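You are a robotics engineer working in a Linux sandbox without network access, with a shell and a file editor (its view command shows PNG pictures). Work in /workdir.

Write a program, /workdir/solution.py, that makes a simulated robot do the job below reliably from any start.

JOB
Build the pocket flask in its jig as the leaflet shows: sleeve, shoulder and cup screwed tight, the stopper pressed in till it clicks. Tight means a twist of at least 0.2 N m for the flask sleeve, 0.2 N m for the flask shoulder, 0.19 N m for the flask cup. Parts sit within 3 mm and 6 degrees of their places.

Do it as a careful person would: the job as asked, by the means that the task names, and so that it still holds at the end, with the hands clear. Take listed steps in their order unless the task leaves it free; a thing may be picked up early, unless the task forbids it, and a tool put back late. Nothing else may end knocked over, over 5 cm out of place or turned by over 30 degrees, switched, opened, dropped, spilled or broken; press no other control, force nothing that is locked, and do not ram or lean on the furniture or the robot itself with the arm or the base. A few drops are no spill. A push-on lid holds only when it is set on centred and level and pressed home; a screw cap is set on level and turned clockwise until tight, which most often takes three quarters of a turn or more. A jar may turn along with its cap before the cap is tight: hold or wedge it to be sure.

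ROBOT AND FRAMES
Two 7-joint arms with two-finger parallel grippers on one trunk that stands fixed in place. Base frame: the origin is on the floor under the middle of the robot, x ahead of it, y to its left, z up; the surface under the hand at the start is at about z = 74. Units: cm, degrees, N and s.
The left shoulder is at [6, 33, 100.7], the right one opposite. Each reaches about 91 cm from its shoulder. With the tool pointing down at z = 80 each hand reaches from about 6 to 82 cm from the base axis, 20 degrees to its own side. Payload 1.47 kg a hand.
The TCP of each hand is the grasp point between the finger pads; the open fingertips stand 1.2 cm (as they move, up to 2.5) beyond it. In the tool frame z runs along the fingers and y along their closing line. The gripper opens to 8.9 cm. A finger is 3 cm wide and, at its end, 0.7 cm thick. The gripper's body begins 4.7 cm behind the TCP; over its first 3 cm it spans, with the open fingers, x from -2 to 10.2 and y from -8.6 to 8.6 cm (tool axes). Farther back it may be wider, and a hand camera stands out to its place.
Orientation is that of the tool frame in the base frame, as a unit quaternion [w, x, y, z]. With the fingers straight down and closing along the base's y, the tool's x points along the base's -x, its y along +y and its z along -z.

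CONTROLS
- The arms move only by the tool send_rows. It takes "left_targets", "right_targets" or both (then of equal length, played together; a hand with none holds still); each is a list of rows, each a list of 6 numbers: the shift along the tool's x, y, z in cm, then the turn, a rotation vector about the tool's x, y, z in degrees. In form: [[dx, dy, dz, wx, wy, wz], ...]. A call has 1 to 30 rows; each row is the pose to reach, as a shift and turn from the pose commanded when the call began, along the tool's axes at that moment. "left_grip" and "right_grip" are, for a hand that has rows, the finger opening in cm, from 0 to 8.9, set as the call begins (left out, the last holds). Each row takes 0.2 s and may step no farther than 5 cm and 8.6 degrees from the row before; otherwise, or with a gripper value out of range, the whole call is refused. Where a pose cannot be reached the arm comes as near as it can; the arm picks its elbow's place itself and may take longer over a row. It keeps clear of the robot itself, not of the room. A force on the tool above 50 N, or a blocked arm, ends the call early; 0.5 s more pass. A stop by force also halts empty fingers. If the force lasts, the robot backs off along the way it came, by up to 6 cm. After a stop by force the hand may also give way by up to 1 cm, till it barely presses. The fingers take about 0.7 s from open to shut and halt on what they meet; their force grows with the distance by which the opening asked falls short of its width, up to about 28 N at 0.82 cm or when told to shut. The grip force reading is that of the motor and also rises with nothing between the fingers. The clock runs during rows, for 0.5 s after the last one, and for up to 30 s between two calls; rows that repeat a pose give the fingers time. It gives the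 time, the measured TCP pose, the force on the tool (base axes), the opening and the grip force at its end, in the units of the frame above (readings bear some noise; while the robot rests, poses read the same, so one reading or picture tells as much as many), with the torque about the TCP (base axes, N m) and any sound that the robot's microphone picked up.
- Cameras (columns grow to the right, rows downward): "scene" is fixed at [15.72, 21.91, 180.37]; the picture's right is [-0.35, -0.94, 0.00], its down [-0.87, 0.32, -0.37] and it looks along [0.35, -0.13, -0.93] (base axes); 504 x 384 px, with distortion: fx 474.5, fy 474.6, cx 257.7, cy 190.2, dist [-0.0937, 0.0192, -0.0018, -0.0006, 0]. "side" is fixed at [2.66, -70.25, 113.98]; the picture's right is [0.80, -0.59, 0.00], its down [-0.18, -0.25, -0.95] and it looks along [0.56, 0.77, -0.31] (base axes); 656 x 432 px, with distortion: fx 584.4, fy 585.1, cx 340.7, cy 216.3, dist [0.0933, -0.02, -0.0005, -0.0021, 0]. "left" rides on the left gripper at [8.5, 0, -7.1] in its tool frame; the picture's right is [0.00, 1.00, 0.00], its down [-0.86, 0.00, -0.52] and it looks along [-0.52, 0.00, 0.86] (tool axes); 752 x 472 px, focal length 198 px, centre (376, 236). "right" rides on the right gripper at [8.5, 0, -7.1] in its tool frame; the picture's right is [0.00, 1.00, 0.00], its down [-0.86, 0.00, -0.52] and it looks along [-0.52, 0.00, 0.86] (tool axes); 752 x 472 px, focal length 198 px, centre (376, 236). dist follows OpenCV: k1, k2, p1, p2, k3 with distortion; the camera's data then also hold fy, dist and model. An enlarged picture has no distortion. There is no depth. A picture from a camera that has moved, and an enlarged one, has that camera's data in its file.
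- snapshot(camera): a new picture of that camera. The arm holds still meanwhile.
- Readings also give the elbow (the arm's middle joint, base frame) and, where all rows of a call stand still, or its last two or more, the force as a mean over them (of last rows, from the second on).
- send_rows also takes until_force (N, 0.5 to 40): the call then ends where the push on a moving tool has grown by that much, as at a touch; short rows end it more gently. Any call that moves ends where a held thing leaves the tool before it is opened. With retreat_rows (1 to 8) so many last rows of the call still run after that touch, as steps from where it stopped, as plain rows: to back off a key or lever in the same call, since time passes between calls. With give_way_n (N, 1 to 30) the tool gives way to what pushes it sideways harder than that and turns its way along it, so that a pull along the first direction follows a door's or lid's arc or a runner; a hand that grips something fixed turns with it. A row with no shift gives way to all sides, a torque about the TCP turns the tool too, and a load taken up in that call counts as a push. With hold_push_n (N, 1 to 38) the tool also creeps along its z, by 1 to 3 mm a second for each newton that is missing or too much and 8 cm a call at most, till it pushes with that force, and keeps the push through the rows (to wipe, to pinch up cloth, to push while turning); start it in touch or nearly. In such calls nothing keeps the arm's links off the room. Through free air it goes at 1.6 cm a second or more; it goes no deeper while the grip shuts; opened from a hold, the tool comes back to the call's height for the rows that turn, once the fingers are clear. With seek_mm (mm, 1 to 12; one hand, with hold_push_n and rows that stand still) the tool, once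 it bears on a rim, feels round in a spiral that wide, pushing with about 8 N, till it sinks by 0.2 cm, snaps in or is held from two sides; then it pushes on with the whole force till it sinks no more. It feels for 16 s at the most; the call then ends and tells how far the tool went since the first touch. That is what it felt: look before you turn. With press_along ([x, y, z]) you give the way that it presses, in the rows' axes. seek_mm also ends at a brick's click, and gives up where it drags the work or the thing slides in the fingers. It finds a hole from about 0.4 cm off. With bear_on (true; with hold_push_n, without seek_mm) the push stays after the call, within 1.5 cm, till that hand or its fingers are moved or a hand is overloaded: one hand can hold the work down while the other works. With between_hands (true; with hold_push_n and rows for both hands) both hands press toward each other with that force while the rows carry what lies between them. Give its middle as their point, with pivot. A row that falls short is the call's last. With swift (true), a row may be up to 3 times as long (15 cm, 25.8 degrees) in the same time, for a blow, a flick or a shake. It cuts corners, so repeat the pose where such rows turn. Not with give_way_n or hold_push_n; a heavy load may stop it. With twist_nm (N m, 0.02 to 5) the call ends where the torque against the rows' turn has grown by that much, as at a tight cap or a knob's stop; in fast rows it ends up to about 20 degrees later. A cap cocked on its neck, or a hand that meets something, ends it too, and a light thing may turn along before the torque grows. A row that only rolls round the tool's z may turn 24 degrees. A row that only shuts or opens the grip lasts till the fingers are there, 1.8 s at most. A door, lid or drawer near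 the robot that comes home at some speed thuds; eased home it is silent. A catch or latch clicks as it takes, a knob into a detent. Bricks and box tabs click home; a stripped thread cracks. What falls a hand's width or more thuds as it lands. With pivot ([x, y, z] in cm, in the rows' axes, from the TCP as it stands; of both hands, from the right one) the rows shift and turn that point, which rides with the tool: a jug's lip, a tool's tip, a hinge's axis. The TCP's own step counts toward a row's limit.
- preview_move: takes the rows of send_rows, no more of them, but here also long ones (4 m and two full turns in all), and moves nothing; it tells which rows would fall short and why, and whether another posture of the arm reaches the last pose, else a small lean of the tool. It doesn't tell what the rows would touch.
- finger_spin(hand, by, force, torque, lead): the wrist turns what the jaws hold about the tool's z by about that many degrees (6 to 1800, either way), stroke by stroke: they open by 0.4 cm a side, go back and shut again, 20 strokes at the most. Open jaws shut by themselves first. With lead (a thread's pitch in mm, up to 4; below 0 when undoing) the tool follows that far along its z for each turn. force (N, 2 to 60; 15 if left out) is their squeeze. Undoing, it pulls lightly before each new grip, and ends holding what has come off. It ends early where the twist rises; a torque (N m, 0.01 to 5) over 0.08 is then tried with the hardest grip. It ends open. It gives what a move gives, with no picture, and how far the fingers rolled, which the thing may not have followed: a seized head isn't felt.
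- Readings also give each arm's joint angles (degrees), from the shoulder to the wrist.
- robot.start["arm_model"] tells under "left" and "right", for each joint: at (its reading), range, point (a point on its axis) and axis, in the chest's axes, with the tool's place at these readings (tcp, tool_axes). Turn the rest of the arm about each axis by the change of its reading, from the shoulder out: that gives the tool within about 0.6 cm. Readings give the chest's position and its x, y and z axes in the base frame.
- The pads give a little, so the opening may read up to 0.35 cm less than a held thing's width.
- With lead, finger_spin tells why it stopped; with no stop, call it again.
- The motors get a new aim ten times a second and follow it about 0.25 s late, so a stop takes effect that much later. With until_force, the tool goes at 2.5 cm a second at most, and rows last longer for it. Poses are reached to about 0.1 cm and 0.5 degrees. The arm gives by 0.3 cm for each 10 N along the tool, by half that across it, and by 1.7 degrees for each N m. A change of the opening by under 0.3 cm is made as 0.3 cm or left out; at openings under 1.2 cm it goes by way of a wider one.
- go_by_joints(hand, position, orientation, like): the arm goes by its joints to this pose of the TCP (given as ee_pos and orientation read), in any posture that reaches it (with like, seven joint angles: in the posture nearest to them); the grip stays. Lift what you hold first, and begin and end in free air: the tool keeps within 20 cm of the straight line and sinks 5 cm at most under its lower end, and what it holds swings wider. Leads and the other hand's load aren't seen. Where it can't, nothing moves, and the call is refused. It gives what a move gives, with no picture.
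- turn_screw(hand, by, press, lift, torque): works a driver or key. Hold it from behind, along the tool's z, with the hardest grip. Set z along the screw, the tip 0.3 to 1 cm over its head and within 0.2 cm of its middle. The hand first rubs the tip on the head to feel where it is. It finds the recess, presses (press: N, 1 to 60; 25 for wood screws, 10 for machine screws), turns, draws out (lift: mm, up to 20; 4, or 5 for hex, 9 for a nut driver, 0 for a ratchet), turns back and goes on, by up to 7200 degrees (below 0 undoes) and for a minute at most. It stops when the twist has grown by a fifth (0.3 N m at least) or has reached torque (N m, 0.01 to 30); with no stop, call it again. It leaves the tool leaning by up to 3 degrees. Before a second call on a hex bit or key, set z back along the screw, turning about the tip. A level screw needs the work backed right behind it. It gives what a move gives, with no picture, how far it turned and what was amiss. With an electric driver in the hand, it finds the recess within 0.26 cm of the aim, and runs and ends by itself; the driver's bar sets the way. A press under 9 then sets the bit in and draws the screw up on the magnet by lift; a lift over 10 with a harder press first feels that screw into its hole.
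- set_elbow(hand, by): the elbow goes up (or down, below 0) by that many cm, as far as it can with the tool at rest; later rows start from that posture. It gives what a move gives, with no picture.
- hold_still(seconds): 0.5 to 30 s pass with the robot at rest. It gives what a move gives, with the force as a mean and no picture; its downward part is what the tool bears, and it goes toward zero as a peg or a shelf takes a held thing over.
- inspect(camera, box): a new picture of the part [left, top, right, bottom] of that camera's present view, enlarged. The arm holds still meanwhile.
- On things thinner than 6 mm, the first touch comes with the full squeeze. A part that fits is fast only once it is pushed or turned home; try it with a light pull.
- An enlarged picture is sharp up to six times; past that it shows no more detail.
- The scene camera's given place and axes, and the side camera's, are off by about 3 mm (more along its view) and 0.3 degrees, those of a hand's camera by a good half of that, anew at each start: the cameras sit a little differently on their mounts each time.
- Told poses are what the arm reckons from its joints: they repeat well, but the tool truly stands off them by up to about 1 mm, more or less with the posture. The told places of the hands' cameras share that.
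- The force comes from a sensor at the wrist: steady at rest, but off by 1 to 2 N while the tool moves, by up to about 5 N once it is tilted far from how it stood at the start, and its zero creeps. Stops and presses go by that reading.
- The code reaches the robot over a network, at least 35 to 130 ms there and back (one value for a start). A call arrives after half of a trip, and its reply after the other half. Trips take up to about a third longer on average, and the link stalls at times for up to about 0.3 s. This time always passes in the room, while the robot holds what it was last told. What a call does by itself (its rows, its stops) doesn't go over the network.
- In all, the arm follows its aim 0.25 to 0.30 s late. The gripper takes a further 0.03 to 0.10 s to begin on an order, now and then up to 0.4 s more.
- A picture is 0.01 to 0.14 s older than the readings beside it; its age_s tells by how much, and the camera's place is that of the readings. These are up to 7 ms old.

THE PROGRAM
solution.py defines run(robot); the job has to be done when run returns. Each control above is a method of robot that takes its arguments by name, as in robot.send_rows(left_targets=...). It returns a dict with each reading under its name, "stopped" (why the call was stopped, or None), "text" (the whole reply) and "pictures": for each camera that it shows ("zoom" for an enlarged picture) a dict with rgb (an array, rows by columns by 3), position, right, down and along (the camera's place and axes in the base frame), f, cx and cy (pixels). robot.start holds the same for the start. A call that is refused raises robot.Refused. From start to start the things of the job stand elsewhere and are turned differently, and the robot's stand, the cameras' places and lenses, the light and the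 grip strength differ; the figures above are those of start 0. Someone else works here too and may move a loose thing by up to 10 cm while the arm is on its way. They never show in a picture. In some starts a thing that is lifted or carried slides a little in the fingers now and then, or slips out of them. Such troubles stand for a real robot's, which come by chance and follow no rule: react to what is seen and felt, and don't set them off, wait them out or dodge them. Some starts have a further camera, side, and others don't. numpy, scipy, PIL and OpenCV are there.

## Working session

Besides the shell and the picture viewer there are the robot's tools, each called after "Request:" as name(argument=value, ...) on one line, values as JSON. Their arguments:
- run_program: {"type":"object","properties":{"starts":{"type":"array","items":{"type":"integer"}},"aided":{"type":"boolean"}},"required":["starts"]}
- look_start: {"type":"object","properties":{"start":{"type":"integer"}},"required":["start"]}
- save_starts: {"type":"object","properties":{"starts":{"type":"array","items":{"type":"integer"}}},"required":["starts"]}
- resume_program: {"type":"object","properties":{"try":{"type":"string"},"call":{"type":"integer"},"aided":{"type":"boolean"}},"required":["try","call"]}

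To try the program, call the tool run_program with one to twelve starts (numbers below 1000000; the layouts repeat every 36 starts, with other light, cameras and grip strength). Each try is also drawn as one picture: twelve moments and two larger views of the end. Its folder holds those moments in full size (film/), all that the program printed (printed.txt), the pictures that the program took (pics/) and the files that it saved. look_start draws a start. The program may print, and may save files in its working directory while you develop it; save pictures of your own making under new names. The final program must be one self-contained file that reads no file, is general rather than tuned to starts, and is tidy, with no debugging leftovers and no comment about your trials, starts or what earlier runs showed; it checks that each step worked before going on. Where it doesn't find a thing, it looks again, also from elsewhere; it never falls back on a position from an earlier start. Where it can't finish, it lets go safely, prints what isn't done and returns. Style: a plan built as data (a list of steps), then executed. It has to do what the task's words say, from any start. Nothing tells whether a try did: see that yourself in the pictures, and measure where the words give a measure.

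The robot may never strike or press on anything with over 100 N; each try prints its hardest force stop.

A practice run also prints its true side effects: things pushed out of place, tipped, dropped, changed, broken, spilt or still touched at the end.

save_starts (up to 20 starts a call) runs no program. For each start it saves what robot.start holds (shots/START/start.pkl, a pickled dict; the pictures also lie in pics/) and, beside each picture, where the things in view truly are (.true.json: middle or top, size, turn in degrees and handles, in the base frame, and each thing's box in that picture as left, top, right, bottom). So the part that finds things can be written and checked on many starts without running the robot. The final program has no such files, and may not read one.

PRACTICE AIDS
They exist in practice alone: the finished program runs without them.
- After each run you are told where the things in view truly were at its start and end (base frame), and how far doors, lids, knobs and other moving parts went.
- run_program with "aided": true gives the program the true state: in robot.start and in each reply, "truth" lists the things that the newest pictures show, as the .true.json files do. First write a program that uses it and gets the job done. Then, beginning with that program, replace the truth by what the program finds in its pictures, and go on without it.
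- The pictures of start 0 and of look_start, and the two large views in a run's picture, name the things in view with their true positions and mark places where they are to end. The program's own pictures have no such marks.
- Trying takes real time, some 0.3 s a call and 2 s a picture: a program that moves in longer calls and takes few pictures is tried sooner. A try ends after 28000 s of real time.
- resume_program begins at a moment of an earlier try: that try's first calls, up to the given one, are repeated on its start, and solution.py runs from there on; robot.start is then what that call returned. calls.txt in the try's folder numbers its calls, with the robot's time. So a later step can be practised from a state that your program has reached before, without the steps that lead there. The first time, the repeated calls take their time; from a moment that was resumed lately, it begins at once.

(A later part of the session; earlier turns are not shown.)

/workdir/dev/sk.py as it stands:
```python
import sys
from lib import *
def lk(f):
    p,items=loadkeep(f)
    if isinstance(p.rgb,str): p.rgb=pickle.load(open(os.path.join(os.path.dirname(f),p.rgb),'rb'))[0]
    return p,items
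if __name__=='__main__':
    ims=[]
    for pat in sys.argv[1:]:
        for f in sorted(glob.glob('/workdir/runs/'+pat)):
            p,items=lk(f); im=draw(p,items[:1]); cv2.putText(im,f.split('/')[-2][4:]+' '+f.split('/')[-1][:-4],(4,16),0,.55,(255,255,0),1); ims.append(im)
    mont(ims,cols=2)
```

Request:
run_program(starts=[218,243,231,224,230,239,234,241,245,249,244,217])

```text
start 218: the program ran to its end; ended at 1234 s after 446 calls; force stops 0; side effects: none; picture: runs/030_start218/film.png
truly, at the start (base frame, cm): flask foot middle [53.6, 4.6, 75.6], turned -120.0 degrees; foot spring middle [85.6, -33.7, 74.8], turned -165.0 degrees; liner cushion middle [52.4, 15.1, 75.1], turned 102.0 degrees; slim glass liner middle [50.5, -11.6, 80.2], turned 141.0 degrees; spacer ring middle [69.3, 3.7, 74.6], turned -99.0 degrees; neck seal middle [49.6, -16.6, 74.4], turned -168.0 degrees; carrying ring middle [72.5, -30.6, 76.3], turned -90.0 degrees; inner beaker middle [57.9, -18.6, 75.3], turned -9.0 degrees; flask sleeve middle [76.9, 21.1, 76.9], turned -33.0 degrees; flask shoulder middle [70.7, -15.0, 76.0], turned 35.0 degrees; flask stopper middle [51.9, -25.9, 75.3], turned -29.0 degrees; flask cup middle [62.8, -27.7, 76.0], turned 11.0 degrees; temperature probe middle [47.7, -56.4, 74.7], turned 0.0 degrees
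truly, at the end (base frame, cm): flask foot middle [66.5, -6.0, 76.8], turned -90.0 degrees; foot spring middle [66.4, -6.0, 77.6], turned -100.0 degrees; liner cushion middle [66.4, -6.0, 79.1], turned 99.0 degrees; slim glass liner middle [66.4, -6.0, 85.1], turned 139.0 degrees; spacer ring middle [66.5, -6.1, 89.3], turned -86.0 degrees; neck seal middle [67.1, -6.4, 91.3], turned -162.0 degrees; carrying ring middle [72.5, -30.6, 76.3], turned -90.0 degrees; inner beaker middle [57.9, -18.6, 75.3], turned -9.0 degrees; flask sleeve middle [66.5, -6.0, 84.1], turned -122.0 degrees; flask shoulder middle [70.7, -15.0, 76.0], turned 35.0 degrees; flask stopper middle [51.9, -25.9, 75.3], turned -29.0 degrees; flask cup middle [62.8, -27.7, 76.0], turned 11.0 degrees; temperature probe middle [47.7, -56.4, 74.7], turned 0.0 degrees; temperature probe middle [51.7, -57.6, 74.7], turned 0.0 degrees; temperature probe middle [55.7, -56.4, 74.7], turned 0.0 degrees; temperature probe middle [59.7, -57.6, 74.7], turned 0.0 degrees
flask foot: done
foot spring: done
liner cushion: done
glass liner: done
spacer ring: done
flask sleeve: done
neck seal: it sits askew
neck seal: stopped in row 3 (right hand): the held thing left the tool; the commanded pose is now the measured one
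neck seal: stopped in row 3 (right hand): the held thing left the tool; the commanded pose is now the measured one
neck seal: stopped in row 3 (right hand): the held thing left the tool; the commanded pose is now the measured one
neck seal: stopped in row 3 (right hand): the held thing left the tool; the commanded pose is now the measured one
neck seal: stopped in row 3 (right hand): the held thing left the tool; the commanded pose is now the measured one
neck seal: stopped in row 3 (right hand): the held thing left the tool; the commanded pose is now the measured one
neck seal: the fingers met something beside it
neck seal: the fingers met something beside it
neck seal: it cannot be stood up
Not done: neck seal, flask shoulder, carrying ring, flask stopper, inner beaker, flask cup

start 243: the program ran to its end; ended at 950 s after 347 calls; force stops 0; side effects: none; picture: runs/030_start243/film.png
truly, at the start (base frame, cm): flask foot middle [57.9, 15.7, 75.6], turned -151.0 degrees; foot spring middle [41.6, -23.9, 74.8], turned 1.0 degrees; liner cushion middle [71.3, -2.3, 75.1], turned -56.0 degrees; slim glass liner middle [50.0, 5.8, 80.2], turned -14.0 degrees; spacer ring middle [44.4, 21.8, 74.6], turned -51.0 degrees; neck seal middle [39.4, 1.7, 74.4], turned -130.0 degrees; carrying ring middle [67.5, -25.6, 76.3], turned -90.0 degrees; inner beaker middle [81.3, -32.4, 75.3], turned 128.0 degrees; flask sleeve middle [71.5, 32.8, 76.9], turned -16.0 degrees; flask shoulder middle [46.6, -15.0, 76.0], turned 76.0 degrees; flask stopper middle [50.9, -6.5, 75.3], turned 3.0 degrees; flask cup middle [60.2, -16.5, 76.0], turned 14.0 degrees
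truly, at the end (base frame, cm): flask foot middle [61.5, -1.0, 76.8], turned -151.0 degrees; foot spring middle [61.5, -1.0, 77.6], turned -4.0 degrees; liner cushion middle [61.5, -1.0, 79.1], turned -59.0 degrees; slim glass liner middle [61.5, -1.0, 85.1], turned -17.0 degrees; spacer ring middle [61.5, -1.0, 89.3], turned -50.0 degrees; neck seal middle [61.5, -1.0, 91.2], turned -135.0 degrees; carrying ring middle [61.5, -2.0, 92.1], turned -88.0 degrees; inner beaker middle [61.5, -0.9, 94.7], turned 128.0 degrees; flask sleeve middle [61.5, -1.0, 84.1], turned 73.0 degrees; flask shoulder middle [61.5, -1.0, 92.0], turned -105.0 degrees; flask stopper middle [61.5, -1.0, 94.1], turned 8.0 degrees; flask cup middle [61.5, -1.0, 94.5], turned -166.0 degrees; temperature probe middle [42.7, -51.4, 74.7], turned 0.0 degrees; temperature probe middle [50.7, -51.4, 74.7], turned 0.0 degrees; temperature probe middle [46.7, -52.6, 74.7], turned 0.0 degrees; temperature probe middle [54.7, -52.6, 74.7], turned 0.0 degrees
flask foot: done
foot spring: done
liner cushion: done
glass liner: done
spacer ring: done
flask sleeve: done
neck seal: it sits askew
neck seal: it sits askew
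neck seal: done
flask shoulder: done
carrying ring: done
flask stopper: done
inner beaker: done
flask cup: done
The flask is built.

start 231: the program ran to its end; ended at 1632 s after 628 calls; force stops 0; side effects: none; picture: runs/030_start231/film.png
truly, at the start (base frame, cm): flask foot middle [53.8, 3.9, 75.6], turned -64.0 degrees; foot spring middle [61.4, -13.8, 74.8], turned -155.0 degrees; liner cushion middle [49.8, 19.0, 75.1], turned -143.0 degrees; slim glass liner middle [59.7, 21.8, 80.2], turned -67.0 degrees; spacer ring middle [54.5, 32.5, 74.6], turned -6.0 degrees; neck seal middle [82.9, -8.3, 74.4], turned -73.0 degrees; carrying ring middle [72.5, -25.6, 76.3], turned -90.0 degrees; inner beaker middle [45.2, -19.6, 75.3], turned 30.0 degrees; flask sleeve middle [75.8, 25.6, 76.9], turned 29.0 degrees; flask shoulder middle [54.6, -11.2, 76.0], turned 32.0 degrees; flask stopper middle [60.0, -31.1, 75.3], turned 140.0 degrees; flask cup middle [56.4, -23.5, 76.0], turned -149.0 degrees; temperature probe middle [47.7, -51.4, 74.7], turned 0.0 degrees; temperature probe middle [51.7, -52.6, 74.7], turned 0.0 degrees; temperature probe middle [55.7, -51.4, 74.7], turned 0.0 degrees
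truly, at the end (base frame, cm): flask foot middle [66.5, -1.0, 76.8], turned -92.0 degrees; foot spring middle [66.5, -1.0, 77.6], turned -142.0 degrees; liner cushion middle [66.5, -1.0, 79.1], turned -151.0 degrees; slim glass liner middle [66.5, -1.0, 85.1], turned -67.0 degrees; spacer ring middle [66.5, -1.0, 89.3], turned 23.0 degrees; neck seal middle [64.9, -1.9, 91.6], turned 105.0 degrees; carrying ring middle [72.5, -25.6, 76.3], turned -90.0 degrees; inner beaker middle [45.2, -19.6, 75.3], turned 30.0 degrees; flask sleeve middle [66.5, -1.0, 84.1], turned -114.0 degrees; flask shoulder middle [54.6, -11.2, 76.0], turned 32.0 degrees; flask stopper middle [60.0, -31.1, 75.3], turned 140.0 degrees; flask cup middle [56.4, -23.5, 76.0], turned -149.0 degrees; temperature probe middle [47.7, -51.4, 74.7], turned 0.0 degrees; temperature probe middle [51.7, -52.6, 74.7], turned 0.0 degrees; temperature probe middle [55.7, -51.4, 74.7], turned 0.0 degrees; temperature probe middle [59.7, -52.6, 74.7], turned 0.0 degrees
flask foot: done
foot spring: done
liner cushion: done
glass liner: stopped in row 11 (right hand): the held thing left the tool; the commanded pose is now the measured one
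glass liner: done
spacer ring: done
flask sleeve: done
neck seal: it does not show on the jig
neck seal: the fingers met something beside it
neck seal: it cannot be stood up
neck seal: it cannot be stood up
neck seal: it cannot be stood up
neck seal: it cannot be stood up
neck seal: the fingers met something beside it
neck seal: the fingers met something beside it
neck seal: the fingers met something beside it
neck seal: it cannot be stood up
Not done: neck seal, flask shoulder, carrying ring, flask stopper, inner beaker, flask cup

start 224: the program ran to its end; ended at 923 s after 336 calls; force stops 0; side effects: none; picture: runs/030_start224/film.png
truly, at the start (base frame, cm): flask foot middle [52.5, 16.5, 75.6], turned -98.0 degrees; foot spring middle [45.6, -0.3, 74.8], turned 170.0 degrees; liner cushion middle [43.3, 49.5, 75.1], turned -162.0 degrees; slim glass liner middle [73.7, 10.4, 80.2], turned -24.0 degrees; spacer ring middle [61.2, 56.4, 74.6], turned 48.0 degrees; neck seal middle [64.8, 5.5, 74.4], turned -102.0 degrees; carrying ring middle [67.5, -10.6, 76.3], turned -90.0 degrees; inner beaker middle [57.4, -12.8, 75.3], turned -142.0 degrees; flask sleeve middle [59.8, 38.1, 76.9], turned 168.0 degrees; flask shoulder middle [79.0, -17.6, 76.0], turned -9.0 degrees; flask stopper middle [45.5, 16.3, 75.3], turned 31.0 degrees; flask cup middle [54.0, -3.9, 76.0], turned 65.0 degrees; temperature probe middle [42.7, -36.4, 74.7], turned 0.0 degrees; temperature probe middle [46.7, -37.6, 74.7], turned 0.0 degrees; temperature probe middle [50.7, -36.4, 74.7], turned 0.0 degrees; temperature probe middle [54.7, -37.6, 74.7], turned 0.0 degrees
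truly, at the end (base frame, cm): flask foot middle [61.5, 14.0, 76.8], turned -91.0 degrees; foot spring middle [61.5, 14.0, 77.6], turned 114.0 degrees; liner cushion middle [61.5, 14.0, 79.1], turned -163.0 degrees; slim glass liner middle [61.5, 13.9, 85.1], turned -23.0 degrees; spacer ring middle [61.5, 14.0, 89.3], turned 47.0 degrees; neck seal middle [61.5, 13.9, 91.2], turned -102.0 degrees; carrying ring middle [61.6, 13.0, 92.1], turned -88.0 degrees; inner beaker middle [61.5, 13.9, 94.7], turned 169.0 degrees; flask sleeve middle [61.5, 14.0, 84.1], turned 117.0 degrees; flask shoulder middle [61.5, 14.0, 92.0], turned -152.0 degrees; flask stopper middle [61.5, 14.0, 94.1], turned 32.0 degrees; flask cup middle [61.5, 14.0, 94.5], turned -173.0 degrees; temperature probe middle [42.7, -36.4, 74.7], turned 0.0 degrees; temperature probe middle [50.7, -36.4, 74.7], turned 0.0 degrees; temperature probe middle [46.7, -37.6, 74.7], turned 0.0 degrees; temperature probe middle [54.7, -37.6, 74.7], turned 0.0 degrees
flask foot: done
foot spring: done
liner cushion: done
glass liner: done
spacer ring: done
flask sleeve: done
neck seal: done
flask shoulder: the flask shoulder does not show where it was looked for
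flask shoulder: done
carrying ring: done
flask stopper: done
inner beaker: done
flask cup: done
The flask is built.

start 230: the program ran to its end; ended at 936 s after 350 calls; force stops 0; side effects: none; picture: runs/030_start230/film.png
truly, at the start (base frame, cm): flask foot middle [79.0, 7.3, 75.6], turned 101.0 degrees; foot spring middle [52.2, 5.1, 74.8], turned -16.0 degrees; liner cushion middle [77.2, 20.0, 75.2], turned -173.0 degrees; slim glass liner middle [54.1, 16.3, 80.2], turned 111.0 degrees; spacer ring middle [49.9, 31.0, 74.6], turned -36.0 degrees; neck seal middle [56.4, -7.0, 74.4], turned 67.0 degrees; carrying ring middle [72.5, -15.6, 76.3], turned -90.0 degrees; inner beaker middle [46.1, 12.6, 75.3], turned -93.0 degrees; flask sleeve middle [60.0, 42.5, 76.9], turned -177.0 degrees; flask shoulder middle [63.0, 25.4, 76.0], turned -155.0 degrees; flask stopper middle [62.0, 0.7, 75.3], turned -41.0 degrees; flask cup middle [69.6, -27.9, 76.0], turned 31.0 degrees; temperature probe middle [47.7, -41.4, 74.7], turned 0.0 degrees; temperature probe middle [55.7, -41.4, 74.7], turned 0.0 degrees; temperature probe middle [51.7, -42.6, 74.7], turned 0.0 degrees
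truly, at the end (base frame, cm): flask foot middle [66.5, 9.0, 76.8], turned 91.0 degrees; foot spring middle [66.5, 9.0, 77.6], turned -9.0 degrees; liner cushion middle [66.5, 9.0, 79.1], turned -174.0 degrees; slim glass liner middle [66.6, 9.0, 85.1], turned 114.0 degrees; spacer ring middle [66.6, 9.0, 89.3], turned -21.0 degrees; neck seal middle [66.6, 9.0, 91.2], turned 21.0 degrees; carrying ring middle [66.5, 8.0, 92.1], turned -85.0 degrees; inner beaker middle [66.5, 9.0, 94.7], turned -91.0 degrees; flask sleeve middle [66.5, 9.0, 84.1], turned -127.0 degrees; flask shoulder middle [66.5, 9.0, 92.0], turned 27.0 degrees; flask stopper middle [66.5, 9.0, 94.1], turned -39.0 degrees; flask cup middle [66.5, 9.0, 94.5], turned 174.0 degrees; temperature probe middle [47.7, -41.4, 74.7], turned 0.0 degrees; temperature probe middle [51.7, -42.6, 74.7], turned 0.0 degrees; temperature probe middle [55.7, -41.4, 74.7], turned 0.0 degrees; temperature probe middle [59.7, -42.6, 74.7], turned 0.0 degrees
flask foot: done
foot spring: done
liner cushion: done
glass liner: done
spacer ring: the spacer ring does not show where it was looked for
spacer ring: done
flask sleeve: done
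neck seal: done
flask shoulder: done
carrying ring: done
flask stopper: done
inner beaker: done
flask cup: done
The flask is built.

start 239: the program ran to its end; ended at 1093 s after 401 calls; force stops 0; side effects: none; picture: runs/030_start239/film.png
truly, at the start (base frame, cm): flask foot middle [59.0, 20.7, 75.6], turned 136.0 degrees; foot spring middle [52.3, -24.4, 74.8], turned 152.0 degrees; liner cushion middle [72.3, 8.8, 75.1], turned -71.0 degrees; slim glass liner middle [73.0, -9.1, 80.2], turned 21.0 degrees; spacer ring middle [55.1, 2.3, 74.6], turned 91.0 degrees; neck seal middle [73.9, -2.7, 74.4], turned -61.0 degrees; carrying ring middle [72.5, -25.6, 76.3], turned -90.0 degrees; inner beaker middle [58.0, -9.7, 75.3], turned 71.0 degrees; flask sleeve middle [72.8, 31.5, 76.9], turned 83.0 degrees; flask shoulder middle [58.0, -39.7, 76.0], turned 158.0 degrees; flask stopper middle [66.0, -11.0, 75.3], turned 6.0 degrees; flask cup middle [86.6, -27.4, 76.0], turned 47.0 degrees
truly, at the end (base frame, cm): flask foot middle [66.5, -1.0, 76.8], turned 149.0 degrees; foot spring middle [66.5, -1.0, 77.6], turned 148.0 degrees; liner cushion middle [66.5, -1.0, 79.1], turned -72.0 degrees; slim glass liner middle [66.5, -1.0, 85.1], turned 21.0 degrees; spacer ring middle [66.5, -1.0, 89.3], turned 88.0 degrees; neck seal middle [66.6, -1.0, 91.2], turned -35.0 degrees; carrying ring middle [66.6, -2.1, 92.1], turned -86.0 degrees; inner beaker middle [66.4, -1.1, 94.7], turned 52.0 degrees; flask sleeve middle [66.5, -1.0, 84.1], turned 88.0 degrees; flask shoulder middle [66.5, -1.0, 92.0], turned 37.0 degrees; flask stopper middle [66.5, -1.0, 94.1], turned 8.0 degrees; flask cup middle [66.5, -1.0, 94.5],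 turned -133.0 degrees; temperature probe middle [47.7, -51.4, 74.7], turned 0.0 degrees; temperature probe middle [51.7, -52.6, 74.7], turned 0.0 degrees; temperature probe middle [55.7, -51.4, 74.7], turned 0.0 degrees; temperature probe middle [59.7, -52.6, 74.7], turned 0.0 degrees
flask foot: it cannot be stood up
flask foot: done
foot spring: done
liner cushion: done
glass liner: done
spacer ring: done
flask sleeve: done
neck seal: it sits askew
neck seal: done
flask shoulder: done
carrying ring: done
flask stopper: done
inner beaker: done
flask cup: done
The flask is built.

start 234: the program ran to its end; ended at 1047 s after 384 calls; force stops 0; side effects: none; picture: runs/030_start234/film.png
truly, at the start (base frame, cm): flask foot middle [63.5, 16.5, 75.6], turned -72.0 degrees; foot spring middle [83.4, -14.7, 74.8], turned -12.0 degrees; liner cushion middle [77.7, 7.6, 75.1], turned 165.0 degrees; slim glass liner middle [48.5, 12.4, 80.2], turned 108.0 degrees; spacer ring middle [61.6, 26.6, 74.6], turned -68.0 degrees; neck seal middle [76.5, -3.5, 74.4], turned -170.0 degrees; carrying ring middle [72.5, -20.6, 76.3], turned -90.0 degrees; inner beaker middle [58.0, 2.1, 75.3], turned 87.0 degrees; flask sleeve middle [73.1, 40.8, 76.9], turned 53.0 degrees; flask shoulder middle [52.3, -6.0, 76.0], turned 134.0 degrees; flask stopper middle [61.6, -34.6, 75.3], turned 138.0 degrees; flask cup middle [63.4, -13.4, 76.0], turned -177.0 degrees
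truly, at the end (base frame, cm): flask foot middle [66.5, 4.0, 76.8], turned -92.0 degrees; foot spring middle [66.5, 4.0, 77.6], turned 60.0 degrees; liner cushion middle [66.4, 4.0, 79.1], turned 144.0 degrees; slim glass liner middle [66.5, 4.0, 85.1], turned 106.0 degrees; spacer ring middle [66.5, 4.0, 89.3], turned -74.0 degrees; neck seal middle [66.4, 4.0, 91.2], turned -172.0 degrees; carrying ring middle [66.5, 3.0, 92.1], turned -89.0 degrees; inner beaker middle [66.5, 4.0, 94.7], turned 86.0 degrees; flask sleeve middle [66.5, 4.0, 84.1], turned -111.0 degrees; flask shoulder middle [66.5, 4.0, 92.0], turned 24.0 degrees; flask stopper middle [66.5, 4.0, 94.1], turned -153.0 degrees; flask cup middle [66.5, 4.0, 94.5], turned 1.0 degrees; temperature probe middle [47.7, -46.4, 74.7], turned 0.0 degrees; temperature probe middle [51.7, -47.6, 74.7], turned 0.0 degrees; temperature probe middle [55.7, -46.4, 74.7], turned 0.0 degrees; temperature probe middle [59.7, -47.6, 74.7], turned 0.0 degrees
flask foot: done
foot spring: done
liner cushion: the liner cushion does not show where it was looked for
liner cushion: done
glass liner: done
spacer ring: done
flask sleeve: done
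neck seal: it sits askew
neck seal: done
flask shoulder: done
carrying ring: done
flask stopper: done
inner beaker: done
flask cup: done
The flask is built.

start 241: the program ran to its end; ended at 946 s after 341 calls; force stops 0; side effects: none; picture: runs/030_start241/film.png
truly, at the start (base frame, cm): flask foot middle [78.5, 4.9, 75.6], turned 150.0 degrees; foot spring middle [82.7, -9.5, 74.8], turned -6.0 degrees; liner cushion middle [46.6, 6.8, 75.1], turned 93.0 degrees; slim glass liner middle [54.6, 3.0, 80.2], turned -48.0 degrees; spacer ring middle [52.7, 26.6, 74.6], turned -18.0 degrees; neck seal middle [60.5, -11.6, 74.4], turned 148.0 degrees; carrying ring middle [72.5, -25.6, 76.3], turned -90.0 degrees; inner beaker middle [46.8, -0.8, 75.3], turned -115.0 degrees; flask sleeve middle [59.6, 14.5, 76.9], turned -147.0 degrees; flask shoulder middle [52.6, -13.2, 76.0], turned 165.0 degrees; flask stopper middle [69.1, -8.2, 75.3], turned 96.0 degrees; flask cup middle [57.3, -25.8, 76.0], turned 4.0 degrees
truly, at the end (base frame, cm): flask foot middle [66.5, -1.0, 76.8], turned 89.0 degrees; foot spring middle [66.5, -1.0, 77.6], turned 43.0 degrees; liner cushion middle [66.5, -1.0, 79.1], turned 87.0 degrees; slim glass liner middle [66.6, -1.0, 85.1], turned -48.0 degrees; spacer ring middle [66.5, -1.0, 89.3], turned 19.0 degrees; neck seal middle [66.6, -1.0, 91.2], turned 150.0 degrees; carrying ring middle [66.5, -2.0, 92.1], turned -89.0 degrees; inner beaker middle [66.5, -1.0, 94.7], turned -76.0 degrees; flask sleeve middle [66.5, -1.0, 84.1], turned -131.0 degrees; flask shoulder middle [66.5, -1.0, 92.0], turned -37.0 degrees; flask stopper middle [66.5, -1.0, 94.1], turned 95.0 degrees; flask cup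 middle [66.5, -1.0, 94.5], turned 144.0 degrees; temperature probe middle [47.7, -51.4, 74.7], turned 0.0 degrees; temperature probe middle [51.7, -52.6, 74.7], turned 0.0 degrees; temperature probe middle [55.7, -51.4, 74.7], turned 0.0 degrees; temperature probe middle [59.7, -52.6, 74.7], turned 0.0 degrees
flask foot: done
foot spring: done
liner cushion: the liner cushion does not show where it was looked for
liner cushion: done
glass liner: done
spacer ring: done
flask sleeve: done
neck seal: done
flask shoulder: done
carrying ring: done
flask stopper: done
inner beaker: done
flask cup: done
The flask is built.

start 245: the program ran to its end; ended at 945 s after 350 calls; force stops 0; side effects: none; picture: runs/030_start245/film.png
truly, at the start (base frame, cm): flask foot middle [60.3, -10.6, 75.6], turned 114.0 degrees; foot spring middle [81.0, -18.2, 74.8], turned -55.0 degrees; liner cushion middle [53.2, 34.4, 75.1], turned -39.0 degrees; slim glass liner middle [58.3, 14.9, 76.3], turned 95.0 degrees; spacer ring middle [66.8, 24.3, 74.6], turned -35.0 degrees; neck seal middle [59.8, 8.9, 74.4], turned -163.0 degrees; carrying ring middle [72.5, -25.6, 76.3], turned -90.0 degrees; inner beaker middle [76.5, -9.2, 75.3], turned -118.0 degrees; flask sleeve middle [48.1, 20.5, 77.0], turned 152.0 degrees; flask shoulder middle [57.9, 1.5, 76.0], turned 112.0 degrees; flask stopper middle [54.6, -31.1, 75.3], turned 30.0 degrees; flask cup middle [46.2, -11.5, 76.0], turned -86.0 degrees; temperature probe middle [47.7, -51.4, 74.7], turned 0.0 degrees
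truly, at the end (base frame, cm): flask foot middle [66.5, -1.0, 76.8], turned 89.0 degrees; foot spring middle [66.4, -1.0, 77.6], turned -113.0 degrees; liner cushion middle [66.4, -1.0, 79.1], turned -41.0 degrees; slim glass liner middle [66.5, -1.0, 85.1], turned -38.0 degrees; spacer ring middle [66.5, -1.0, 89.3], turned -38.0 degrees; neck seal middle [66.5, -1.0, 91.2], turned -135.0 degrees; carrying ring middle [66.4, -2.0, 92.1], turned -93.0 degrees; inner beaker middle [66.5, -1.0, 94.7], turned -120.0 degrees; flask sleeve middle [66.5, -1.0, 84.1], turned -42.0 degrees; flask shoulder middle [66.5, -1.0, 92.0], turned -71.0 degrees; flask stopper middle [66.5, -1.0, 94.1], turned 7.0 degrees; flask cup middle [66.5, -1.0, 94.5], turned 12.0 degrees; temperature probe middle [47.7, -51.4, 74.7], turned 0.0 degrees; temperature probe middle [51.7, -52.6, 74.7], turned 0.0 degrees; temperature probe middle [55.7, -51.4, 74.7], turned 0.0 degrees; temperature probe middle [59.7, -52.6, 74.7], turned 0.0 degrees
flask foot: done
foot spring: done
liner cushion: done
glass liner: done
spacer ring: done
flask sleeve: done
neck seal: it sits askew
neck seal: done
flask shoulder: done
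carrying ring: done
flask stopper: done
inner beaker: done
flask cup: done
The flask is built.

start 249: the program ran to its end; ended at 1090 s after 396 calls; force stops 0; side effects: none; picture: runs/030_start249/film.png
truly, at the start (base frame, cm): flask foot middle [49.1, 2.3, 75.6], turned 137.0 degrees; foot spring middle [60.1, -21.7, 74.8], turned 169.0 degrees; liner cushion middle [53.0, 13.6, 75.1], turned -149.0 degrees; slim glass liner middle [73.1, 5.6, 76.8], turned -146.0 degrees; spacer ring middle [73.5, 27.1, 74.6], turned 141.0 degrees; neck seal middle [76.4, 6.0, 74.4], turned 124.0 degrees; carrying ring middle [72.5, -25.6, 76.3], turned -90.0 degrees; inner beaker middle [71.0, -10.3, 75.3], turned 52.0 degrees; flask sleeve middle [61.1, 30.1, 76.9], turned 44.0 degrees; flask shoulder middle [61.9, -15.4, 76.0], turned -109.0 degrees; flask stopper middle [57.0, -35.1, 75.3], turned 84.0 degrees; flask cup middle [47.6, -23.2, 76.0], turned -112.0 degrees; temperature probe middle [47.7, -51.4, 74.7], turned 0.0 degrees; temperature probe middle [51.7, -52.6, 74.7], turned 0.0 degrees; temperature probe middle [55.7, -51.4, 74.7], turned 0.0 degrees; temperature probe middle [59.7, -52.6, 74.7], turned 0.0 degrees
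truly, at the end (base frame, cm): flask foot middle [66.5, -1.0, 76.8], turned 148.0 degrees; foot spring middle [66.5, -1.0, 77.6], turned 168.0 degrees; liner cushion middle [66.5, -0.9, 79.1], turned -152.0 degrees; slim glass liner middle [66.6, -1.0, 85.1], turned -156.0 degrees; spacer ring middle [66.6, -1.0, 89.3], turned 137.0 degrees; neck seal middle [66.5, -1.0, 91.2], turned 120.0 degrees; carrying ring middle [66.5, -2.0, 92.1], turned -90.0 degrees; inner beaker middle [66.5, -1.0, 94.7], turned 58.0 degrees; flask sleeve middle [66.5, -1.0, 84.1], turned 103.0 degrees; flask shoulder middle [66.5, -1.0, 92.0], turned 73.0 degrees; flask stopper middle [66.5, -1.0, 94.1], turned 72.0 degrees; flask cup middle [66.5, -1.0, 94.5], turned -14.0 degrees; temperature probe middle [47.7, -51.4, 74.7], turned 0.0 degrees; temperature probe middle [51.7, -52.6, 74.7], turned 0.0 degrees; temperature probe middle [55.7, -51.4, 74.7], turned 0.0 degrees; temperature probe middle [59.7, -52.6, 74.7], turned 0.0 degrees
flask foot: the flask foot does not show where it was looked for
flask foot: done
foot spring: done
liner cushion: done
glass liner: it lies otherwise than it seemed to
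glass liner: done
spacer ring: done
flask sleeve: done
neck seal: done
flask shoulder: done
carrying ring: done
flask stopper: done
inner beaker: done
flask cup: done
The flask is built.

start 244: the program ran to its end; ended at 801 s after 281 calls; force stops 0; side effects: none; picture: runs/030_start244/film.png
truly, at the start (base frame, cm): flask foot middle [57.0, 25.6, 75.6], turned -59.0 degrees; foot spring middle [62.1, -38.7, 74.8], turned -63.0 degrees; liner cushion middle [65.5, 8.1, 75.1], turned 99.0 degrees; slim glass liner middle [41.9, -4.6, 80.2], turned -104.0 degrees; spacer ring middle [34.7, 10.1, 74.6], turned -118.0 degrees; neck seal middle [50.4, -8.3, 74.4], turned -72.0 degrees; carrying ring middle [62.5, -25.6, 76.3], turned -90.0 degrees; inner beaker middle [67.8, -6.4, 75.3], turned -32.0 degrees; flask sleeve middle [48.3, 36.8, 76.9], turned 11.0 degrees; flask shoulder middle [39.8, -21.0, 76.0], turned 179.0 degrees; flask stopper middle [49.3, -35.4, 75.3], turned -41.0 degrees; flask cup middle [50.6, -24.8, 76.0], turned -167.0 degrees; test flask middle [64.5, -55.0, 83.9], turned -90.0 degrees; temperature probe middle [53.7, -51.4, 74.7], turned 0.0 degrees; temperature probe middle [45.7, -51.4, 74.7], turned 0.0 degrees; temperature probe middle [49.7, -52.6, 74.7], turned 0.0 degrees
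truly, at the end (base frame, cm): flask foot middle [56.5, -1.0, 76.8], turned -32.0 degrees; foot spring middle [56.5, -1.0, 77.6], turned -56.0 degrees; liner cushion middle [56.4, -1.0, 79.1], turned 100.0 degrees; slim glass liner middle [56.5, -0.9, 85.1], turned -103.0 degrees; spacer ring middle [56.5, -1.0, 89.3], turned -125.0 degrees; neck seal middle [56.5, -1.0, 91.2], turned -72.0 degrees; carrying ring middle [56.5, -2.0, 92.1], turned -89.0 degrees; inner beaker middle [56.5, -1.0, 94.7], turned -33.0 degrees; flask sleeve middle [56.5, -1.0, 84.1], turned 88.0 degrees; flask shoulder middle [56.5, -1.0, 92.0], turned -4.0 degrees; flask stopper middle [56.5, -1.0, 94.1], turned -42.0 degrees; flask cup middle [56.5, -1.0, 94.5], turned 12.0 degrees; temperature probe middle [45.7, -51.4, 74.7], turned 0.0 degrees; test flask middle [64.5, -55.0, 83.9], turned -90.0 degrees; temperature probe middle [53.7, -51.4, 74.7], turned 0.0 degrees; temperature probe middle [49.7, -52.6, 74.7], turned 0.0 degrees
flask foot: done
foot spring: done
liner cushion: done
glass liner: done
spacer ring: done
flask sleeve: done
neck seal: done
flask shoulder: done
carrying ring: done
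flask stopper: done
inner beaker: done
flask cup: done
The flask is built.

start 217: the program ran to its end; ended at 1622 s after 607 calls; force stops 0; side effects: none; picture: runs/030_start217/film.png
truly, at the start (base frame, cm): flask foot middle [49.6, -11.4, 75.6], turned -8.0 degrees; foot spring middle [56.1, -28.3, 74.8], turned 163.0 degrees; liner cushion middle [51.7, 20.1, 75.1], turned -35.0 degrees; slim glass liner middle [61.1, 24.2, 80.2], turned -171.0 degrees; spacer ring middle [51.7, 42.7, 74.6], turned 50.0 degrees; neck seal middle [64.7, -3.4, 74.4], turned 57.0 degrees; carrying ring middle [72.5, -20.6, 76.3], turned -90.0 degrees; inner beaker middle [48.1, -28.0, 75.3], turned -140.0 degrees; flask sleeve middle [53.5, 5.2, 76.9], turned -175.0 degrees; flask shoulder middle [75.2, -1.2, 76.0], turned 68.0 degrees; flask stopper middle [77.6, 12.7, 75.3], turned 115.0 degrees; flask cup middle [64.9, -11.9, 76.0], turned 9.0 degrees; temperature probe middle [47.7, -46.4, 74.7], turned 0.0 degrees
truly, at the end (base frame, cm): flask foot middle [66.5, 4.0, 76.8], turned -32.0 degrees; foot spring middle [66.5, 4.0, 77.6], turned 166.0 degrees; liner cushion middle [66.5, 4.0, 79.1], turned -35.0 degrees; slim glass liner middle [66.5, 4.0, 85.1], turned -173.0 degrees; spacer ring middle [66.5, 4.0, 89.3], turned 51.0 degrees; neck seal middle [64.3, 4.2, 91.4], turned 46.0 degrees; carrying ring middle [72.5, -20.6, 76.3], turned -90.0 degrees; inner beaker middle [48.1, -28.0, 75.3], turned -140.0 degrees; flask sleeve middle [66.5, 4.0, 84.1], turned 127.0 degrees; flask shoulder middle [75.2, -1.2, 76.0], turned 68.0 degrees; flask stopper middle [77.6, 12.7, 75.3], turned 115.0 degrees; flask cup middle [64.9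, -11.9, 76.0], turned 9.0 degrees; temperature probe middle [47.7, -46.4, 74.7], turned 0.0 degrees; temperature probe middle [51.7, -47.6, 74.7], turned 0.0 degrees; temperature probe middle [55.7, -46.4, 74.7], turned 0.0 degrees; temperature probe middle [59.7, -47.6, 74.7], turned 0.0 degrees
flask foot: done
foot spring: done
liner cushion: the liner cushion does not show where it was looked for
liner cushion: done
glass liner: done
spacer ring: done
flask sleeve: done
neck seal: it sits askew
neck seal: stopped in row 3 (left hand): the held thing left the tool; the commanded pose is now the measured one
neck seal: it cannot be stood up
neck seal: it cannot be stood up
neck seal: it cannot be stood up
neck seal: it lies otherwise than it seemed to
neck seal: it cannot be stood up
neck seal: the fingers met something beside it
neck seal: the neck seal does not show where it was looked for
neck seal: it cannot be stood up
Not done: neck seal, flask shoulder, carrying ring, flask stopper, inner beaker, flask cup
```

```bash
cd /workdir/runs; for d in 030_start*; do echo "== ${d#030_start}"; awk '/way neck seal/{f=1} f&&/(way|grip|put|check|TROUBLE|sight_held|sight_mark)/{print} /TROUBLE neck|way flask shoulder/{if(f)exit}' $d/log.txt | grep -v "way flask sh" | sed -E 's/ +/ /g; s/ \[[0-9]+ [0-9]+s\]//; s/fit k[0-9]+_//; s/neck_seal_|glass_liner_|neck seal//; s/ yaw [-0-9.]+//' | cut -c1-75 | tr '\n' ';' | cut -c1-620; echo; done
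```

```text
== 217
 way  right [ 4.756 -15. 90. 80. ] [66.516 3.993 90.75 ]; grip 2.24 2.8 [1.33 0.23 1.35]; 226_sight_held moved [-0.031 0.015 0.014] tilt 0.0 match 0.41; 226_sight_held moved [-0.002 0.091 -0.055] tilt 0.7 match 0.91; 227_sight_mark moved [-0.007 0.021 0. ] tilt 0.0 match 0.78; put [ 0.067 0.063 17.428] [ 1.05 1.67 -0.22]; check [ 0.027 0.209 -0.197] 1.2 -0.0 0.44; check [0.06 0.355 0.174] 28.4 1.8 0.78; TROUBLE  it sits askew;

== 218
 way  right [ 0.65 0. 130. 130. ] [66.536 -5.997 90.75 ]; grip 2.4 2.8 [-0.51 0.12 2.34]; 218_sight_held moved [-0.041 0.042 -0.23 ] tilt 0.0 match 0.96; 219_sight_mark moved [-0.034 -0.028 0. ] tilt 0.0 match 0.51; put [ 0.066 -0.211 17.48 ] [-0.18 0.17 0.23]; check [-0.086 -0.603 0.085] 38.4 -3.3 0.92; TROUBLE  it sits askew;

== 224
 way  left [ 3.284 0. 70. 70. ] [61.517 13.994 90.75 ]; grip 2.36 3.0 [0.56 0.39 1.69]; 193_sight_held moved [-0.009 0.003 -0.161] tilt 0.0 match 0.97; 194_sight_mark moved [0.018 0.002 0. ] tilt 0.0 match 0.56; put [-0.066 -0.075 17.399] [0.79 0.36 0.26]; check [-0.054 -0.065 -0.018] 0.3 -0.0 0.92;

== 230
 way  right [ 3.204 15. 270. 220. ] [66.511 9.001 90.75 ]; grip 2.43 3.2 [-1.43 -0.22 2.47]; 252_sight_held moved [ 0.023 0.007 -0.19 ] tilt 0.0 match 0.94; 253_sight_mark moved [-0.007 -0.005 0. ] tilt 0.0 match 0.79; put [ 0.115 -0.01 17.431] [-0.47 0.12 -0.06]; check [0.159 0.019 0.072] 0.1 0.0 0.81;

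== 231
 way  right [ 5.99 30. 180. 140. ] [50.443 -3.039 74. ]; grip 2.24 3.6 [-0.11 -0.26 1.16]; TROUBLE glass liner stopped in row 11 (right hand): the held thing left th; 118_sight_held moved [ 0.053 -0.011 -0.001] tilt 0.0 match 0.17; 118_sight_held moved [ 0.007 -0.081 0.679] tilt 3.0 match 0.17; way glass liner left [ 1.729 0. 40. 40. ] [66.443 -1.039 78.85 ]; grip 4.52 23.1 [-0.04 0.24 0.43]; 170_sight_held moved [-0.075 -0.064 0.087] tilt 0.0 match 0.57; 170_sight_held moved [-0.075 -0.039 0.013] tilt 0.5 match 0.55; 171_liner_cushion_sight_mark moved [-0.003 0.005 0. ] tilt 0.0 match 0.95; put [ 0.052 -0.017 4.

== 234
 way  right [ 3.524 15. 210. 210. ] [66.473 3.978 90.75 ]; grip 2.44 3.0 [-0.22 -0.18 1.67]; 255_sight_held moved [-0.046 -0.002 -0.225] tilt 0.0 match 0.93; 256_sight_mark moved [ 0.013 -0.008 0. ] tilt 0.0 match 0.81; put [-0.026 0.076 17.405] [-0.26 0.22 0.02]; check [-0.046 0.135 0.217] 10.2 0.4 0.86; TROUBLE  it sits askew;

== 239
 way  left [ 6.358 22. 180. 200. ] [50.421 -4.99 74. ]; grip 2.39 2.6 [-0.55 -0.32 2.43]; 181_sight_held moved [ 0.024 0.02 -0.218] tilt 0.0 match 0.56; 181_sight_held moved [ 0.013 0.015 -0.098] tilt 2.1 match 0.54; way glass liner right [ 0.855 0. 70. 70. ] [66.421 -0.99 78.85 ]; grip 4.52 23.5 [ 0.79 -0.45 0.02]; 197_sight_held moved [-0.001 -0.01 0.03 ] tilt 0.0 match 0.64; 197_sight_held moved [-0.042 -0.114 0.031] tilt 0.3 match 0.70; 198_liner_cushion_sight_mark moved [0.017 0.018 0. ] tilt 0.0 match 0.98; put [ 0.103 -0.057 4.9 ] [ 1. 0. -1.1]; check [ 0.101 -0.06 0.048] 0.3 -0.0 0.87; way spacer ring rig

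== 241
 way  right [ 1.928 8. 160. 160. ] [66.499 -0.996 90.75 ]; grip 2.4 2.6 [ 0.58 -0.46 1.21]; 243_sight_held moved [-0.024 0.002 -0.109] tilt 0.0 match 0.98; 244_sight_mark moved [-0.003 0.004 0. ] tilt 0.0 match 0.83; put [ 0.109 0.009 17.43 ] [ 0.28 -0.44 -0.34]; check [ 0.127 -0.034 -0.018] 0.6 0.0 0.9;

== 243
 way  right [ 0.587 0. 220. 220. ] [61.486 -1.038 90.75 ]; grip 2.4 3.4 [ 0.02 -0.06 0.6 ]; 200_sight_held moved [-0.047 -0.09 -0.165] tilt 0.0 match 0.75; 201_sight_mark moved [-0.019 0.009 0. ] tilt 0.0 match 0.51; put [ 0.008 0.217 17.425] [-0.03 -0.03 -0.83]; check [-0.084 0.318 0.266] 15.1 1.7 0.93; TROUBLE  it sits askew;

== 244
 way  right [ 2.201 0. 80. 80. ] [56.525 -0.994 90.75 ]; grip 2.35 2.9 [0.38 0.11 1.65]; 190_sight_held moved [-0.008 0.026 -0.167] tilt 0.0 match 0.96; 191_sight_mark moved [-0.008 -0.012 0. ] tilt 0.0 match 0.56; put [-0.062 -0.02 17.413] [ 0.13 -0.34 0.06]; check [-0.06 -0.021 0.012] 0.3 -0.0 0.88;

== 245
 way  left [ 1.987 8. 90. 120. ] [66.457 -0.946 90.75 ]; grip 2.37 2.9 [-0.47 -1.09 2.26]; 221_sight_held moved [ 0.033 -0.041 -0.106] tilt 0.0 match 0.95; 222_sight_mark moved [-0.012 -0.015 0. ] tilt 0.0 match 0.80; put [ 0.005 -0.016 17.384] [-0.06 -1.05 0.86]; check [-0.044 -0.047 0.216] 5.3 -0.1 0.59; check [-0.124 0.022 0.202] 10.6 -0.0 0.95; TROUBLE  it sits askew;

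== 249
 way  left [ 3.419 0. 130. 130. ] [52.477 7.024 74. ]; TROUBLE glass liner it lies otherwise than it seemed to; check [-0.253 -1.023 0.491] 33.8 -5.2 0.25; check [1.807 1.76 0.006] 4.5 -0.1 0.26; way glass liner left [ 1.74 0. 40. 40. ] [66.477 -0.976 78.85 ]; grip 4.52 24.2 [ 0.52 -0.68 -0.12]; 224_sight_held moved [-0.029 -0.054 0.076] tilt 0.0 match 0.55; 224_sight_held moved [ 0.003 -0.019 -0.015] tilt 0.2 match 0.62; 225_liner_cushion_sight_mark moved [0.026 0.019 0. ] tilt 0.0 match 0.95; put [0.082 0.032 4.926] [ 0.4 -0.7 0. ]; check [0.07 0.073 0.074] 0.3 0.0 0.88; way spacer ring left [ 2.007 8. 120. 120
```

```bash
cd /workdir/dev; cat sk2.py; for d in 231 239 249; do echo "== $d"; awk '/way neck seal/{n++} n==2&&/(way|grip|put|check|TROUBLE|sight_held|sight_mark)/{print} /TROUBLE neck|way flask shoulder/{if(n)exit}' ../runs/030_start$d/log.txt | grep -v "way flask sh" | sed -E 's/ +/ /g; s/ \[[0-9]+ [0-9]+s\]//; s/fit k[0-9]+_//; s/neck_seal_|glass_liner_|neck seal//; s/ yaw [-0-9.]+//' | cut -c1-75 | tr '\n' ';' | cut -c1-620; echo; done; python3 sk2.py '030_start218/k*_219_*' '030_start243/k*_201_*' '030_start217/k*_227_*' '030_start244/k*_191_*' '030_start217/k*_226_*' '030_start218/k*_218_*'
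```

```text
from sk import *
ims=[]
for pat in sys.argv[1:]:
    for f in sorted(glob.glob('/workdir/runs/'+pat)):
        p,items=lk(f); a=draw(p,items[:1]); b=draw(p,[]); a[:,376:]=b[:,376:]; im=np.ascontiguousarray(a[:,126:626]); cv2.putText(im,f.split('/')[-2][9:]+' '+f.split('/')[-1][:-4],(4,16),0,.5,(255,255,0),1); ims.append(im)
mont(ims,cols=3)
== 231
 way  right [ 1.95 8. 210. 210. ] [66.443 -1.039 90.75 ]; grip 2.41 2.6 [0.19 0.13 2.8 ]; 251_sight_held moved [-0.157 -0.045 -0.016] tilt 0.0 match 0.27; 251_sight_held moved [ 0.02 0.005 -0.083] tilt 1.8 match 0.56; 252_sight_mark moved [-0.012 0.016 0. ] tilt 0.0 match 0.80; put [-1.424 -0.709 18.695] [-0.1 0.2 0.4]; check [ 0.213 -0.207 0.185] 2.6 -0.0 0.45; check [-0.141 -0.144 0.117] 1.7 -0.0 0.46; check [-1.578 -0.897 0.343] 21.4 0.2 0.54; TROUBLE  it does not show on the jig;

== 239
 way  right [ 1.906 8. 140. 150. ] [66.421 -0.99 90.75 ]; grip 2.39 2.7 [-0.02 -1.04 1.75]; 271_sight_held moved [-0.06 -0.009 -0.188] tilt 0.0 match 0.66; 271_sight_held moved [-0.057 0.042 -0.124] tilt 0.6 match 0.64; 272_sight_mark moved [-0.009 -0.018 0. ] tilt 0.0 match 0.79; put [ 0.067 0.12 17.432] [ 0.56 -0.26 -0.35]; check [0.258 0.102 0.389] 6.7 -0.2 0.66; check [0.161 0.172 0.196] 12.1 0.1 0.94; TROUBLE  it sits askew;

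== 249
 way  left [ 3.2 15. 160. 160. ] [66.477 -0.976 90.75 ]; grip 2.36 2.4 [ 1. -0.63 2.09]; 297_sight_held moved [ 0.076 0.012 -0.147] tilt 0.0 match 0.68; 297_sight_held moved [ 0.048 -0.012 0.06 ] tilt 1.1 match 0.72; 298_sight_mark moved [-0.008 -0.015 0. ] tilt 0.0 match 0.82; put [ 0.112 -0.004 17.402] [ 0.8 -0.77 0.65]; check [ 0.099 -0.07 0.015] 0.5 0.0 0.76;
```

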